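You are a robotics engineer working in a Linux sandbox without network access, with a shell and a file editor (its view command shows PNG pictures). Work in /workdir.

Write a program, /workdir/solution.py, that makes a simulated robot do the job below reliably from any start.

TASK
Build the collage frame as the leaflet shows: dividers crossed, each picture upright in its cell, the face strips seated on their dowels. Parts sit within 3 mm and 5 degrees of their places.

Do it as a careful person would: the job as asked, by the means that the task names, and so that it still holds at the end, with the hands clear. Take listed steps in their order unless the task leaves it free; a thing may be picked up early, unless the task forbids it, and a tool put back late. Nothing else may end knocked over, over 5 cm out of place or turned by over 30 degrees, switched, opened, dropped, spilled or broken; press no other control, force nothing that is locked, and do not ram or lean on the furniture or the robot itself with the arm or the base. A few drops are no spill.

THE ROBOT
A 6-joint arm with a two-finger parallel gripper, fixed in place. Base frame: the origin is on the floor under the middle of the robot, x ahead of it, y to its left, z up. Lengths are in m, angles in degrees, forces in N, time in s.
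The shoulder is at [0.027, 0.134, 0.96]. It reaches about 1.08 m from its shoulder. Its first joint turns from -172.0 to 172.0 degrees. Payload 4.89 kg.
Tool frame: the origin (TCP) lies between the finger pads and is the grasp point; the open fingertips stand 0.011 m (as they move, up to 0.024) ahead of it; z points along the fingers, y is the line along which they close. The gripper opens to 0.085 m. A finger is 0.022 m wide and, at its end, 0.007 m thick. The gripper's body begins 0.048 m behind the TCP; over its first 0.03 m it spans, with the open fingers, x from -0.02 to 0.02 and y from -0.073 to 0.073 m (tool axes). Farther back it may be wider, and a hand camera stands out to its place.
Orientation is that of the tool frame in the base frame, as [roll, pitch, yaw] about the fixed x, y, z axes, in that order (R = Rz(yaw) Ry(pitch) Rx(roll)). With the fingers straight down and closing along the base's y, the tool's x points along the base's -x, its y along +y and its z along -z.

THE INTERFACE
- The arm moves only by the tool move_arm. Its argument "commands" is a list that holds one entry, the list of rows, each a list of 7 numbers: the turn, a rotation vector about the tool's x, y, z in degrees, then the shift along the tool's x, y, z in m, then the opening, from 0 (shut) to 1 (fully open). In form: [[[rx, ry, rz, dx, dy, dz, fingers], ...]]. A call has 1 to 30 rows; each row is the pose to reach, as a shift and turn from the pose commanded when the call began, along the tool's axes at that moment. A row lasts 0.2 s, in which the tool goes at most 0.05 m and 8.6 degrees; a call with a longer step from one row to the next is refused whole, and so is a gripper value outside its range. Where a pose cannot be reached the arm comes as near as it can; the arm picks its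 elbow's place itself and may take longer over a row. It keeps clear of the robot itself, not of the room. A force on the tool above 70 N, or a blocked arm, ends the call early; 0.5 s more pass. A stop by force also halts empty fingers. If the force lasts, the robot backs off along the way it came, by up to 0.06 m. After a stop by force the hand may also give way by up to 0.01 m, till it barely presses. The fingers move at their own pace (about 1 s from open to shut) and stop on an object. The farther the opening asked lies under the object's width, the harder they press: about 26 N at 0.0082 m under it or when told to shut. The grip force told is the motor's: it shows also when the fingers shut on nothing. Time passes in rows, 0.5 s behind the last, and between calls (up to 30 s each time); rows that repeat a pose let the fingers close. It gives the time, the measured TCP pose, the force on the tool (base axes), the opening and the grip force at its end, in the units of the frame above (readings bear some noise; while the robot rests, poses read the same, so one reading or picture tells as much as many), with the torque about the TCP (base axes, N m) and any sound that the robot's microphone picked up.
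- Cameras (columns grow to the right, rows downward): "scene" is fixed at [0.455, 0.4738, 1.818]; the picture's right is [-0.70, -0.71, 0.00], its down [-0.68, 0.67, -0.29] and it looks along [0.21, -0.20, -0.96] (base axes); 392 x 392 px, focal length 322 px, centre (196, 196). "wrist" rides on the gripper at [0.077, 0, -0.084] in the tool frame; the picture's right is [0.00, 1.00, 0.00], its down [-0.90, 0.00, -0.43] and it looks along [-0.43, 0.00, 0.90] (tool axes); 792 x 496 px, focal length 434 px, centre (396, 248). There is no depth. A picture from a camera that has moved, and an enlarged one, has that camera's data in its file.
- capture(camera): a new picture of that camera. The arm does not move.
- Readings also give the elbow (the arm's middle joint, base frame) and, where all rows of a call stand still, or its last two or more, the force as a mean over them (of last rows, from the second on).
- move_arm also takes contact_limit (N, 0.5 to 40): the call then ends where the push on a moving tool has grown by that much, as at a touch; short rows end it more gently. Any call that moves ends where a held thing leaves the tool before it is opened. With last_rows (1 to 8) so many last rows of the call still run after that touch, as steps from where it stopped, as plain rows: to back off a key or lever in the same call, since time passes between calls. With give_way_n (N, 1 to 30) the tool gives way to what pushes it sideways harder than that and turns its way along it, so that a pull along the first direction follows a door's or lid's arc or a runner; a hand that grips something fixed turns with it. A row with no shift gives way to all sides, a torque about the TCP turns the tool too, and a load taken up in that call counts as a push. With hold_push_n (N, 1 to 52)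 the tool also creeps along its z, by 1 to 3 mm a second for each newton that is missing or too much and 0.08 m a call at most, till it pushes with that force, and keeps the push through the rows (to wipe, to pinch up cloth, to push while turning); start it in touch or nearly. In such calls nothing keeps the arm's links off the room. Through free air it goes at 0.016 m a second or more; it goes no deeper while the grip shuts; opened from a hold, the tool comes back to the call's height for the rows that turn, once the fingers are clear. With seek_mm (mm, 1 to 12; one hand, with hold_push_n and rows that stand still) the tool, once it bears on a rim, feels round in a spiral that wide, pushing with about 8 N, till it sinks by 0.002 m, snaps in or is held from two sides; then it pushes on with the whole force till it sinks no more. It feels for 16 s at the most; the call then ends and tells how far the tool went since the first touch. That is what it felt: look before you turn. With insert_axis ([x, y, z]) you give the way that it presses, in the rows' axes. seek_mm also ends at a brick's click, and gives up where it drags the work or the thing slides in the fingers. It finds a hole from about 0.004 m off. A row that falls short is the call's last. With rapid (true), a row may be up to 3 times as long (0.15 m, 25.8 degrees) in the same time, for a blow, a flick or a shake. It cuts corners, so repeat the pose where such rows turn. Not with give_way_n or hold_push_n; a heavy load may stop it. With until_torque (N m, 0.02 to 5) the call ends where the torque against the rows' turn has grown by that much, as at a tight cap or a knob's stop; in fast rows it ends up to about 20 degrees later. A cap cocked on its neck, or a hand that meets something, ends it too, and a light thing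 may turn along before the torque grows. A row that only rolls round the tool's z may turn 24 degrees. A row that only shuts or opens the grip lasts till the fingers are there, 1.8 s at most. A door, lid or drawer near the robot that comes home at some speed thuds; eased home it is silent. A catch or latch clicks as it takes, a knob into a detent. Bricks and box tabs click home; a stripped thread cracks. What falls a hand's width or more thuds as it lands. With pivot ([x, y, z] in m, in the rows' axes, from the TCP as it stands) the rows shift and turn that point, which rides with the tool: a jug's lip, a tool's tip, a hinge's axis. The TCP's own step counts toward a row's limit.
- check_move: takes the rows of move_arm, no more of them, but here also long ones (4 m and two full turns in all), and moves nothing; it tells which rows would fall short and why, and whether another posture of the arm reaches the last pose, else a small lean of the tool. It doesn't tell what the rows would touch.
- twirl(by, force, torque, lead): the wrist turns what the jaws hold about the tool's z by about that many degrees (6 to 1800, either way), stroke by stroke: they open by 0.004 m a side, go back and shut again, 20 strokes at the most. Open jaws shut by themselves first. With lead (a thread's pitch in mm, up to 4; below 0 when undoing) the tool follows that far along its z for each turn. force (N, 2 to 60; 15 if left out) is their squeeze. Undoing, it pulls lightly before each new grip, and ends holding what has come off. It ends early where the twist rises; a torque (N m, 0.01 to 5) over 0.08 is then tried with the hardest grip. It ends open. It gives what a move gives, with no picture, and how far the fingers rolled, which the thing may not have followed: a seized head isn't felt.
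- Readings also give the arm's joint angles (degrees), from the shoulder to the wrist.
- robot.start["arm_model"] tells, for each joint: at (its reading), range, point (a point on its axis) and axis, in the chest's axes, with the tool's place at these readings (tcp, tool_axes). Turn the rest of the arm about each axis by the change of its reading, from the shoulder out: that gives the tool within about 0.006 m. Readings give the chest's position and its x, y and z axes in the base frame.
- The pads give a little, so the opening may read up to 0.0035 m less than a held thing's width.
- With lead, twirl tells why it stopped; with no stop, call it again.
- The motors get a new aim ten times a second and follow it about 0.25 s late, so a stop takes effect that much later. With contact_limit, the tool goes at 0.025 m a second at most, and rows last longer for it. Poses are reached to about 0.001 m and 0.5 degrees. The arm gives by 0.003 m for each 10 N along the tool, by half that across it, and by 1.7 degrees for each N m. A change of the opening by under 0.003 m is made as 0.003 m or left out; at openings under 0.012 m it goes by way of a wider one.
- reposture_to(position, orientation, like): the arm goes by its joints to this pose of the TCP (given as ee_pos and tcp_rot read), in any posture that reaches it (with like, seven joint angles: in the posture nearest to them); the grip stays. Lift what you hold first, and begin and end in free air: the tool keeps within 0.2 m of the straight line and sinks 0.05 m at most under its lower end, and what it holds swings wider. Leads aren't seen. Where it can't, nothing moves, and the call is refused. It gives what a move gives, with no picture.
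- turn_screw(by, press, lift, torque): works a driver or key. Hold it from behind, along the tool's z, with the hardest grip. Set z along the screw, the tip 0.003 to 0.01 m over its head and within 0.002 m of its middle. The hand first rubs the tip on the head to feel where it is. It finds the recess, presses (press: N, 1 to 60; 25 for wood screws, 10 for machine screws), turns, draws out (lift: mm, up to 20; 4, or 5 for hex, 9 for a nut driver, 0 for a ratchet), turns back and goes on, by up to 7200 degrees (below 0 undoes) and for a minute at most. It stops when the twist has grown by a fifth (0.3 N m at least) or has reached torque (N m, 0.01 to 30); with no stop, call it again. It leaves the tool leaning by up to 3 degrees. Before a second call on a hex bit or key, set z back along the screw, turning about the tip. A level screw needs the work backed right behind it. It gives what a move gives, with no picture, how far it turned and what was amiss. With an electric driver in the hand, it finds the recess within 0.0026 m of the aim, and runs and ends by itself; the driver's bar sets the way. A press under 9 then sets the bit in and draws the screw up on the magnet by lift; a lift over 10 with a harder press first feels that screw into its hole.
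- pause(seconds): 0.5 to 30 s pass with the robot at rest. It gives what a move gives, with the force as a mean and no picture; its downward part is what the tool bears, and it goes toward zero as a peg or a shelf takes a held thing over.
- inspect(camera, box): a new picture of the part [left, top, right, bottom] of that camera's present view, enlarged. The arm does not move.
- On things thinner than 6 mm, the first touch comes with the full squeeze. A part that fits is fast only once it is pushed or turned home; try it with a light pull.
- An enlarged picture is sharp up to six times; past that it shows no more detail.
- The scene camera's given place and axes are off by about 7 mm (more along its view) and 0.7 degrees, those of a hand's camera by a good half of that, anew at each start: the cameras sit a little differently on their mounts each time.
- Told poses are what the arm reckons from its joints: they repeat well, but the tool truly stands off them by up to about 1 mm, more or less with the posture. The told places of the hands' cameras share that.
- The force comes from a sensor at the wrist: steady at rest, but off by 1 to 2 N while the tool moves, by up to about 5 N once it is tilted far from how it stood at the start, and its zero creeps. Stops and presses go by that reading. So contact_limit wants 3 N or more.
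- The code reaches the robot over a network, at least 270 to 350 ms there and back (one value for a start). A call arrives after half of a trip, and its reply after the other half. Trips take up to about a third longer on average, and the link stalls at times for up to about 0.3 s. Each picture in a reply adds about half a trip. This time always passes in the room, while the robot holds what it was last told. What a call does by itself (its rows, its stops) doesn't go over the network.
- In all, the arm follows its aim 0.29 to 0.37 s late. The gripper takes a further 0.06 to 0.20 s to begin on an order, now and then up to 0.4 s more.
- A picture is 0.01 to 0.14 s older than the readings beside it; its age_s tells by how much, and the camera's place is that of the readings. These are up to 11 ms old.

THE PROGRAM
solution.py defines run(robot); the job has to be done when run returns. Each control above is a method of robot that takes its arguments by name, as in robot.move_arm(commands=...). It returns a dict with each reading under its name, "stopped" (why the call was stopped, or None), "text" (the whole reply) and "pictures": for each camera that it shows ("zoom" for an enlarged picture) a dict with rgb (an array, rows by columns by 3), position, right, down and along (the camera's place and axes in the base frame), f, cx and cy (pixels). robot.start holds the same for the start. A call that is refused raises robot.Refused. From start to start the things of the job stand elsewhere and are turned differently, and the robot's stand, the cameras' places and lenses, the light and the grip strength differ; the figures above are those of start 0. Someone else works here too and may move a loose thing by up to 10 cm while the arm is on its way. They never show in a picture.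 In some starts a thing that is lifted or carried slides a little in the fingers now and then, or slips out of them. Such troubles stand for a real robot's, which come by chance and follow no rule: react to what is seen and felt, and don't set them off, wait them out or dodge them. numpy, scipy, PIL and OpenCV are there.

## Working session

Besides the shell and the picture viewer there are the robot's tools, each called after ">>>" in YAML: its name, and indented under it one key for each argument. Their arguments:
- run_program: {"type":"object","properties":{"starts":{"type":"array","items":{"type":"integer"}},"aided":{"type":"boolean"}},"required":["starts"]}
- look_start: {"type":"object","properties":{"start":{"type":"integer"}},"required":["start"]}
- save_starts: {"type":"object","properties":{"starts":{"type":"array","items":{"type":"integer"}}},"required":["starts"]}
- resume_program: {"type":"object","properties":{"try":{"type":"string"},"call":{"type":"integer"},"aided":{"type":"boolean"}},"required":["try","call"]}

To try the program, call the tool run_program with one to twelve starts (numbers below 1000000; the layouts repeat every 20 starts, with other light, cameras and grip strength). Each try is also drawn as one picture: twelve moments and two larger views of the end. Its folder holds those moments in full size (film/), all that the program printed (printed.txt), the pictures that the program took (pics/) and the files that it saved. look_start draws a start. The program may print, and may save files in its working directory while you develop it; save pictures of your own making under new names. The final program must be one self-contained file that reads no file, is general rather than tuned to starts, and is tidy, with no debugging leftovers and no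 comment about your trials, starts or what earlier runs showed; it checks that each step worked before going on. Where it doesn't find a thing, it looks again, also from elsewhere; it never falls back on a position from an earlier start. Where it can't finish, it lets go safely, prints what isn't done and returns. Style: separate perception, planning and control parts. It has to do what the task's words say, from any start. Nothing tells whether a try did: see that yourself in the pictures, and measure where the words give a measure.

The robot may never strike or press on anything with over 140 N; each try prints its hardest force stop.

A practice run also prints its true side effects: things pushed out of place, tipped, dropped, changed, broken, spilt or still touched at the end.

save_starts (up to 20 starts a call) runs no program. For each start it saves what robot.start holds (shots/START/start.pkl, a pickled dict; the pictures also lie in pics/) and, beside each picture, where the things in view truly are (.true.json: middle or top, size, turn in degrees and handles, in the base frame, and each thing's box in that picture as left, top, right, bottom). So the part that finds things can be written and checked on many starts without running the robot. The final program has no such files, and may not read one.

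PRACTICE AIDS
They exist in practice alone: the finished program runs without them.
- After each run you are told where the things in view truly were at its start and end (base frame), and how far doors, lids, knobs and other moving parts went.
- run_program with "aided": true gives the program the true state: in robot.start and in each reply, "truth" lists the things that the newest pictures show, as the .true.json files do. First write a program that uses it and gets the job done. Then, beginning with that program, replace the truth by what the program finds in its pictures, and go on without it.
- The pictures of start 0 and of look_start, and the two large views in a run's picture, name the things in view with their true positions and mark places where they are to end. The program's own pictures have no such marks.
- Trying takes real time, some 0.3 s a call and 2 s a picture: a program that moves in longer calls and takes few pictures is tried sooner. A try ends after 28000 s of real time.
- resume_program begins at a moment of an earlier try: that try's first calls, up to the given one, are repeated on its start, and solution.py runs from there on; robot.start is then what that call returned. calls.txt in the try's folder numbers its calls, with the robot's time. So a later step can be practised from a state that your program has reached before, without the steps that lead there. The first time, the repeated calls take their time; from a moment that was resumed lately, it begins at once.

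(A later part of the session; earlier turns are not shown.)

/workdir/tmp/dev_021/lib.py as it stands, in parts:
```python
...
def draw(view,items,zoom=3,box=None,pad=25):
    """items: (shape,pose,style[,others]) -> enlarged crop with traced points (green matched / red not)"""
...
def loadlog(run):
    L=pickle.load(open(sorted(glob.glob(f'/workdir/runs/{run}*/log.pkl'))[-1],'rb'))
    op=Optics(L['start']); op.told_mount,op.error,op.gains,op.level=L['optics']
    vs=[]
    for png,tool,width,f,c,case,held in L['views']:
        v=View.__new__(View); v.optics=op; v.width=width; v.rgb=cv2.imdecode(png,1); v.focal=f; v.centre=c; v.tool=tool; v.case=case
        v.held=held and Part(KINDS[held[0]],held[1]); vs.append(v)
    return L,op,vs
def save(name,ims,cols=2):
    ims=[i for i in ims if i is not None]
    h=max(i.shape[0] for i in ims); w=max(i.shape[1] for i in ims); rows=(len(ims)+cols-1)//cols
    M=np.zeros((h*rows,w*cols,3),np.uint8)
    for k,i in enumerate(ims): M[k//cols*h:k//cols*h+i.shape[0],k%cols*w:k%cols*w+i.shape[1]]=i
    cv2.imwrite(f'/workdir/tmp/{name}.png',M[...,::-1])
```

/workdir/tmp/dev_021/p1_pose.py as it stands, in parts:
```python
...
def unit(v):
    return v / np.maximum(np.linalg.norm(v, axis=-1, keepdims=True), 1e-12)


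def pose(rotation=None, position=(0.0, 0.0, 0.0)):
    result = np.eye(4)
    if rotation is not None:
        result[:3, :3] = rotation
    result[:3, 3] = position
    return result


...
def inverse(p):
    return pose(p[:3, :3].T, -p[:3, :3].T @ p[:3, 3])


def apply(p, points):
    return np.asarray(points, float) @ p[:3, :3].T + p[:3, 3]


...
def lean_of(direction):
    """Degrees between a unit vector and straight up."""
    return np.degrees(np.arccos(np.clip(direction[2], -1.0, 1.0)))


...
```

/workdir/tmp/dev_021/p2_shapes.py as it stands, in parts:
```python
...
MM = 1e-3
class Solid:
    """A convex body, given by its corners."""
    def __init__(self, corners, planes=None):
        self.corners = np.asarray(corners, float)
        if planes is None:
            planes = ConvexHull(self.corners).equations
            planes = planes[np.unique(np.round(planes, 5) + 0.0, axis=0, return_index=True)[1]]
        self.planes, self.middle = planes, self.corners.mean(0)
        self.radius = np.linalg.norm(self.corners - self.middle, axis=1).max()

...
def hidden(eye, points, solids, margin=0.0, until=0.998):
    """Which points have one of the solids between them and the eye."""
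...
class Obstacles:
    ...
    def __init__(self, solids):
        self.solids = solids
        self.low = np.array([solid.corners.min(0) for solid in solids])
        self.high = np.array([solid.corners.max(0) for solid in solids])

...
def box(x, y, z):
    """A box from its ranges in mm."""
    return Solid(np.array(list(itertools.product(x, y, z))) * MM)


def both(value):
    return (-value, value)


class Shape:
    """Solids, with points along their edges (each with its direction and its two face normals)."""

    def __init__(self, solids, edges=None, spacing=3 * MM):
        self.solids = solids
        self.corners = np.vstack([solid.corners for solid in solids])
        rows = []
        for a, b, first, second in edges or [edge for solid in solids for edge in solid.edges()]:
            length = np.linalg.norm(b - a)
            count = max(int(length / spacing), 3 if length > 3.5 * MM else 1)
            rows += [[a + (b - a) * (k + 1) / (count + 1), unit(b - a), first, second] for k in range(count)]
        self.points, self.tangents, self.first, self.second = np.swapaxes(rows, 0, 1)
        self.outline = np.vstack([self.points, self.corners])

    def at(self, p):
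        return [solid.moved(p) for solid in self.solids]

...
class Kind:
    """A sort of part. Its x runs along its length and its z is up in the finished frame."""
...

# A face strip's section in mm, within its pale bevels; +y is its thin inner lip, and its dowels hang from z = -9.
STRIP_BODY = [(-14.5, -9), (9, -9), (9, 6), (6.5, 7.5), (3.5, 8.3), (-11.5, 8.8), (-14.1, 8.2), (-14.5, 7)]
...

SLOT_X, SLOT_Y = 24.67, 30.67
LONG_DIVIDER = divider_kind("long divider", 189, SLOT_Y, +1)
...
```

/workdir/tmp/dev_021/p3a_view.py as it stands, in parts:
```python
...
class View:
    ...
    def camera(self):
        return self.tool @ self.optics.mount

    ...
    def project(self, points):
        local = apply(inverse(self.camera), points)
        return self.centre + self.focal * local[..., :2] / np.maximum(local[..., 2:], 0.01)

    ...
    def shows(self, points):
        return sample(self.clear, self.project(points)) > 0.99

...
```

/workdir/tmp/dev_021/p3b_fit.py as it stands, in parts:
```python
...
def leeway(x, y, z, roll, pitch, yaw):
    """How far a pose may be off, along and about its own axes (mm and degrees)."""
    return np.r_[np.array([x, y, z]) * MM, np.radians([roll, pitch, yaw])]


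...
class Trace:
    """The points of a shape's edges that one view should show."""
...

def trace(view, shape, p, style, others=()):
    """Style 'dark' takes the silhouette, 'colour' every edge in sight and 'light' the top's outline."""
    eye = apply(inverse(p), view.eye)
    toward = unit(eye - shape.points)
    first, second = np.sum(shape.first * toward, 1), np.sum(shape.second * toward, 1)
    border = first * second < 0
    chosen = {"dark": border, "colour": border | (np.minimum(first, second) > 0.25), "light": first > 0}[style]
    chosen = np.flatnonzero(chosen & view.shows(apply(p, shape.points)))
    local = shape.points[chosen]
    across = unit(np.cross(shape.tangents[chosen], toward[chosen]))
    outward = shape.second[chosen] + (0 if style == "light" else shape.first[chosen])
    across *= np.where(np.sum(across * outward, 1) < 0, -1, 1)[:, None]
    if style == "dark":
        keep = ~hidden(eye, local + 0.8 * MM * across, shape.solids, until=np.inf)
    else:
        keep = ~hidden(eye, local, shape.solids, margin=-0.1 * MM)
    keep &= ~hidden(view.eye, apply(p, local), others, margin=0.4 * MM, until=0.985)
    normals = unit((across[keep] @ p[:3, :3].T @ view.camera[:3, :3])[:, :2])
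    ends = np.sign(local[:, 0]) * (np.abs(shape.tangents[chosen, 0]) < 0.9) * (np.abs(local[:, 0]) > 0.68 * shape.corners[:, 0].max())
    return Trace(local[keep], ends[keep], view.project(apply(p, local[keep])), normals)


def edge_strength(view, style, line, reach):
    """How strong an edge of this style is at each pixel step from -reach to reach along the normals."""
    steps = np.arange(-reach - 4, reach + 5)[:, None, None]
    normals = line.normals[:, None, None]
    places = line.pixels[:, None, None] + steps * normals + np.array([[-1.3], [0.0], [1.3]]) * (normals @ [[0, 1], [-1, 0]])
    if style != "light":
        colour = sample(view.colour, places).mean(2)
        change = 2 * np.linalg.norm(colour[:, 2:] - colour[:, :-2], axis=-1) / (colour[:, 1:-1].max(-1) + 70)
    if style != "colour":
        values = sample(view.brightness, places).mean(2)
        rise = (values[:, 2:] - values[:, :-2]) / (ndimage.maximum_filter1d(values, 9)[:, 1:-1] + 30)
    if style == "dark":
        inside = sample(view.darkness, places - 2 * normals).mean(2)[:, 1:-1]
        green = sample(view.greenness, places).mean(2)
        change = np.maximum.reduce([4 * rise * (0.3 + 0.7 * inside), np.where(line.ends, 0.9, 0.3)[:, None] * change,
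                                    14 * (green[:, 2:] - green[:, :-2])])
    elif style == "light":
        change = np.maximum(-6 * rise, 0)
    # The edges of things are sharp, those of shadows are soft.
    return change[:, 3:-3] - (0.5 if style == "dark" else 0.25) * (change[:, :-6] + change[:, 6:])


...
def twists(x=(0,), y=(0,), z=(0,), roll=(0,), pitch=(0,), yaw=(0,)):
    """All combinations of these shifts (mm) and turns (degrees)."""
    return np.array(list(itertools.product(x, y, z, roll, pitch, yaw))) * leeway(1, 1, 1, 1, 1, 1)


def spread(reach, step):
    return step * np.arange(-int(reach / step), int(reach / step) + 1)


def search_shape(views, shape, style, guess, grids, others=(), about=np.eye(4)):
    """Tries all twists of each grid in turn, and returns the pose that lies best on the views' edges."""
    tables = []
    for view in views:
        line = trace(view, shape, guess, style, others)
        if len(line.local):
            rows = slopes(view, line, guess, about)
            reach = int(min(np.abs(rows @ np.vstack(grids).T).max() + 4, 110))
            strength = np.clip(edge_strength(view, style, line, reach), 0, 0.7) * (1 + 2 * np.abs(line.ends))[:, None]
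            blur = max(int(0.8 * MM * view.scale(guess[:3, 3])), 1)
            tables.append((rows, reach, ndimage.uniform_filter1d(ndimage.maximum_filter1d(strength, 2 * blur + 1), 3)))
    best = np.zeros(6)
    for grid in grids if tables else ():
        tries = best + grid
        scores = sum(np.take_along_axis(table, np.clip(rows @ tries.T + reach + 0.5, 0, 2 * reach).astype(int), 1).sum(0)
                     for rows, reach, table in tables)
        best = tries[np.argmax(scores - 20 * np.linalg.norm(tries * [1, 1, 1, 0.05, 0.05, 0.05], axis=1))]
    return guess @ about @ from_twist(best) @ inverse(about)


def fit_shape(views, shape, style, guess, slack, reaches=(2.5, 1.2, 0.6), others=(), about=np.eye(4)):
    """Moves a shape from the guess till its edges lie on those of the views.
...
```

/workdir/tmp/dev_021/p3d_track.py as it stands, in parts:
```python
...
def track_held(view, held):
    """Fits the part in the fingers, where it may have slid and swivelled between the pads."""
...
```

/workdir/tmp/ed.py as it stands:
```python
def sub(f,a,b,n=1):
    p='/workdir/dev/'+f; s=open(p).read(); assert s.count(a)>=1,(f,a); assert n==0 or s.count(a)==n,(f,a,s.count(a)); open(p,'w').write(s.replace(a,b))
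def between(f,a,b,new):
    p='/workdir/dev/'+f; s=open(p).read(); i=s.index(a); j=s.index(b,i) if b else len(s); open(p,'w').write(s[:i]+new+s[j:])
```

View /workdir/tmp/a.png

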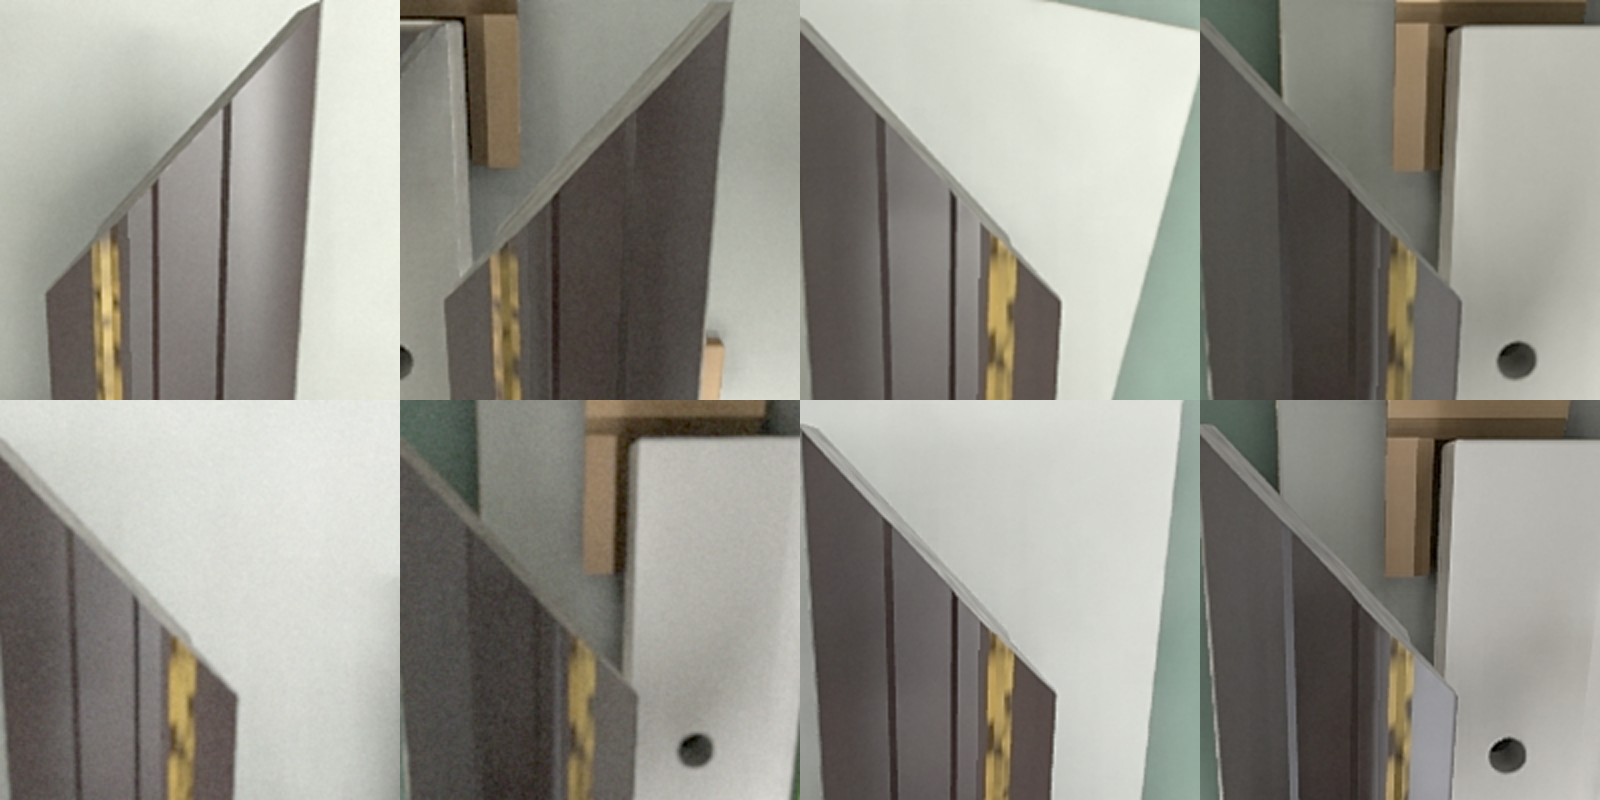

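```bash
cd /workdir; cat > tmp/e1.py <<'E'
exec(open('/workdir/tmp/ed.py').read())
between('p2_shapes.py','# A face strip\'s section in mm','SLOT_X, SLOT_Y =','''# A face strip's section in mm, as a picture shows it; +y is its thin inner lip, and its dowels hang from z = -9.
STRIP_BODY = [(9, 6), (6.5, 7.5), (3.5, 8.3), (-11.5, 8.8), (-14.1, 8.2), (-14.5, 7), (-14.5, -9), (9, -9)]
STRIP_LIP = [(9, -1.6), (14.8, -1.6), (14.8, 2.1), (9, 6)]
BEAD, DOWEL_Y, DOWEL_LENGTH = (7.8, 7.2), -3.0, 9.0
MITRE = 15.0


def strip_kind(name, length, dowel):
    """Its ends are mitred, and their faces are paler than the rest."""
    def corners(section, end):
        return np.array([(end * (length / 2 - MITRE - y), y, z) for y, z in section]) * MM

    solids = [Solid(np.vstack([corners(section, end) for end in both(1)])) for section in (STRIP_BODY, STRIP_LIP)]
    solids += [box((x - 2.7, x + 2.7), (DOWEL_Y - 2.7, DOWEL_Y + 2.7), (-9 - DOWEL_LENGTH, -9)) for x in both(dowel)]
    left, right = (corners(STRIP_BODY + STRIP_LIP[:-1], end) for end in both(1))
    sides = unit(np.cross(np.roll(left, -1, 0) - left, X))
    edges = list(zip(left, right, sides, np.roll(sides, 1, 0)))
    for end, loop in zip(both(1), (left, right)):
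        edges += zip(loop, np.roll(loop, -1, 0), sides, itertools.repeat(unit(end * X + Y)))
    return Kind("strip", name, np.array([length, 30, 18]) * MM, Shape(solids, edges, pale_ends=True), np.array(both(dowel)) * MM)


''')
sub('p2_shapes.py','''    def __init__(self, solids, edges=None, spacing=3 * MM):
        self.solids = solids
''','''    def __init__(self, solids, edges=None, spacing=3 * MM, pale_ends=False):
        self.solids, self.pale_ends = solids, pale_ends
''')
sub('p2_shapes.py','''        self.outline = np.vstack([self.points, self.corners])
''','''        self.outline = np.vstack([self.points, self.corners])
        x = self.points[:, 0]
        self.ends = np.sign(x) * (np.abs(self.tangents[:, 0]) < 0.9) * (np.abs(x) > 0.68 * self.corners[:, 0].max())
''')
between('p3b_fit.py','def trace(','def edge_strength','''def trace(view, shape, p, style, others=()):
    """Style 'dark' takes the silhouette and that of pale ends, 'colour' every edge in sight and 'light' the top's outline."""
    eye = apply(inverse(p), view.eye)
    toward = unit(eye - shape.points)
    first, second = np.sum(shape.first * toward, 1), np.sum(shape.second * toward, 1)
    border = first * second < 0
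    inner = {"dark": (np.minimum(first, second) > 0) & (shape.ends != 0) & shape.pale_ends,
             "colour": border | (np.minimum(first, second) > 0.25), "light": first > 0}[style]
    chosen = np.flatnonzero((inner | border & (style == "dark")) & view.shows(apply(p, shape.points)))
    local, inner = shape.points[chosen], inner[chosen]
    across = unit(np.cross(shape.tangents[chosen], toward[chosen]))
    outward = shape.second[chosen] + shape.first[chosen] * (~inner | (style == "colour"))[:, None]
    across *= np.where(np.sum(across * outward, 1) < 0, -1, 1)[:, None]
    keep = ~hidden(view.eye, apply(p, local), others, margin=0.4 * MM, until=0.985)
    keep[inner] &= ~hidden(eye, local[inner], shape.solids, margin=-0.1 * MM)
    keep[~inner] &= ~hidden(eye, (local + 0.8 * MM * across)[~inner], shape.solids, until=np.inf)
    normals = unit((across[keep] @ p[:3, :3].T @ view.camera[:3, :3])[:, :2])
    return Trace(local[keep], shape.ends[chosen[keep]], view.project(apply(p, local[keep])), normals)


''')
sub('p3b_fit.py','''def search_shape(views, shape, style, guess, grids, others=(), about=np.eye(4)):''','''def search_shape(views, shape, style, guess, grids, others=(), about=np.eye(4), play=0.8 * MM):''')
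sub('p3b_fit.py','max(int(0.8 * MM * view.scale','max(int(play * view.scale')
E
python3 tmp/e1.py; cat > tmp/a.py <<'E'
exec(open('/workdir/dev/lib.py').read())
import re
ims=[]
for run in ('021_start3','021_start16','021_start11','021_start12'):
  L,op,V=loadlog(run); R=[]; n=0
  for e in L['events']:
    m=re.search(r'held v(\d+) .* at (\[.*?\]) TRUE d(\[.*?\]) dyaw (\S+) tilt (\d+)',e)
    if not m: continue
    v=V[int(m[1])]; true=apply(v.case,np.array(eval(m[2]))*MM)+np.array(eval(m[3]))*MM
    if v.held.kind.family!='strip' or (run=='021_start11' and int(m[1])>200): continue
    held=v.held; shape=held.kind.shape; about=inverse(held.pose)
    f=track_held(v,held)
    p=search_shape([v],shape,'dark',f.pose,[twists(x=spread(3,.2))],about=about,play=.2*MM)
    g=fit_shape([v],shape,'dark',p,leeway(3, 0.5, 1.5, 0.5, 2, 0.5),(.6,.4,.3),about=about)
    R.append(np.r_[[(true-apply(q.pose,[0,0,-.0045]))@v.tool[:3,:3]*1e3 for q in (f,g)]].ravel().tolist()+[f.quality,g.quality,int(m[5])-lean_of(g.pose[:3,2])])
    if n in(0,1): ims.append(draw(v,[(shape,g.pose,'dark')],zoom=2,box=(320,0,520,200)))
    n+=1
  R=np.array(R); print(run,len(R),'\n mean',R.mean(0).round(2),'\n sd  ',R.std(0).round(2)); print(R[:,3].round(1)); print(R[:,5].round(1))
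save('a',ims,4)
E
python3 tmp/a.py
```

```text
021_start3 27 
 mean [ 0.02 -0.06  1.91  0.   -0.06  1.89  0.79  0.79  0.23] 
 sd   [0.31 0.37 0.46 0.32 0.38 0.38 0.03 0.03 0.77]
[ 0.6 -0.1 -0.  -0.2  0.8 -0.1 -0.3  0.  -0.2 -0.3  0.3  0.2 -0.4  0.  -0.3 -0.5  0.   0.2  0.4 -0.5  0.1  0.4  0.4 -0.3  0.1 -0.1 -0.1]
[2.1 1.5 2.2 1.8 1.6 2.1 1.4 1.6 2.4 1.8 2.2 1.8 1.6 1.3 1.7 1.2 1.4 1.5 2.4 2.6 2.1 2.4 1.6 2.5 2.  1.8 2.2]
021_start16 17 
 mean [ 0.73  0.36  0.6   0.18  0.37  0.52  0.75  0.75 -0.25] 
 sd   [1.15 0.32 0.59 0.38 0.33 0.56 0.08 0.07 0.76]
[ 0.7 -0.2  0.   0.   0.6 -0.4 -0.3  0.6 -0.3  0.3  0.   0.3  0.3  0.9  0.3 -0.3  0.3]
[ 1.2  0.7 -0.1  0.4  0.3  0.5 -0.   0.1  0.5 -0.   0.4  0.2  0.2  0.8  0.6  2.4  0.6]
021_start11 17 
 mean [-0.05 -0.42 -0.25 -0.12 -0.44 -0.06  0.74  0.75 -0.39] 
 sd   [0.52 0.32 0.82 0.29 0.3  0.52 0.06 0.05 0.42]
[-0.1 -0.3 -0.2  0.1 -0.7 -0.3 -0.2 -0.6 -0.3  0.2  0.5 -0.   0.2 -0.   0.  -0.3  0.1]
[ 0.4 -0.1 -0.9 -0.1 -0.3 -0.9  0.1  0.1 -0.4 -0.4 -0.4  1.3 -0.4  0.7  0.2 -0.   0. ]
021_start12 7 
 mean [-0.07 -0.04  0.88 -0.08 -0.04  0.85  0.83  0.83 -0.26] 
 sd   [0.2  0.28 0.3  0.21 0.28 0.47 0.05 0.04 0.51]
[ 0.3 -0.3 -0.1 -0.3 -0.3 -0.1  0.2]
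[ 1.2 -0.   1.1  0.7  1.   1.5  0.5]
```

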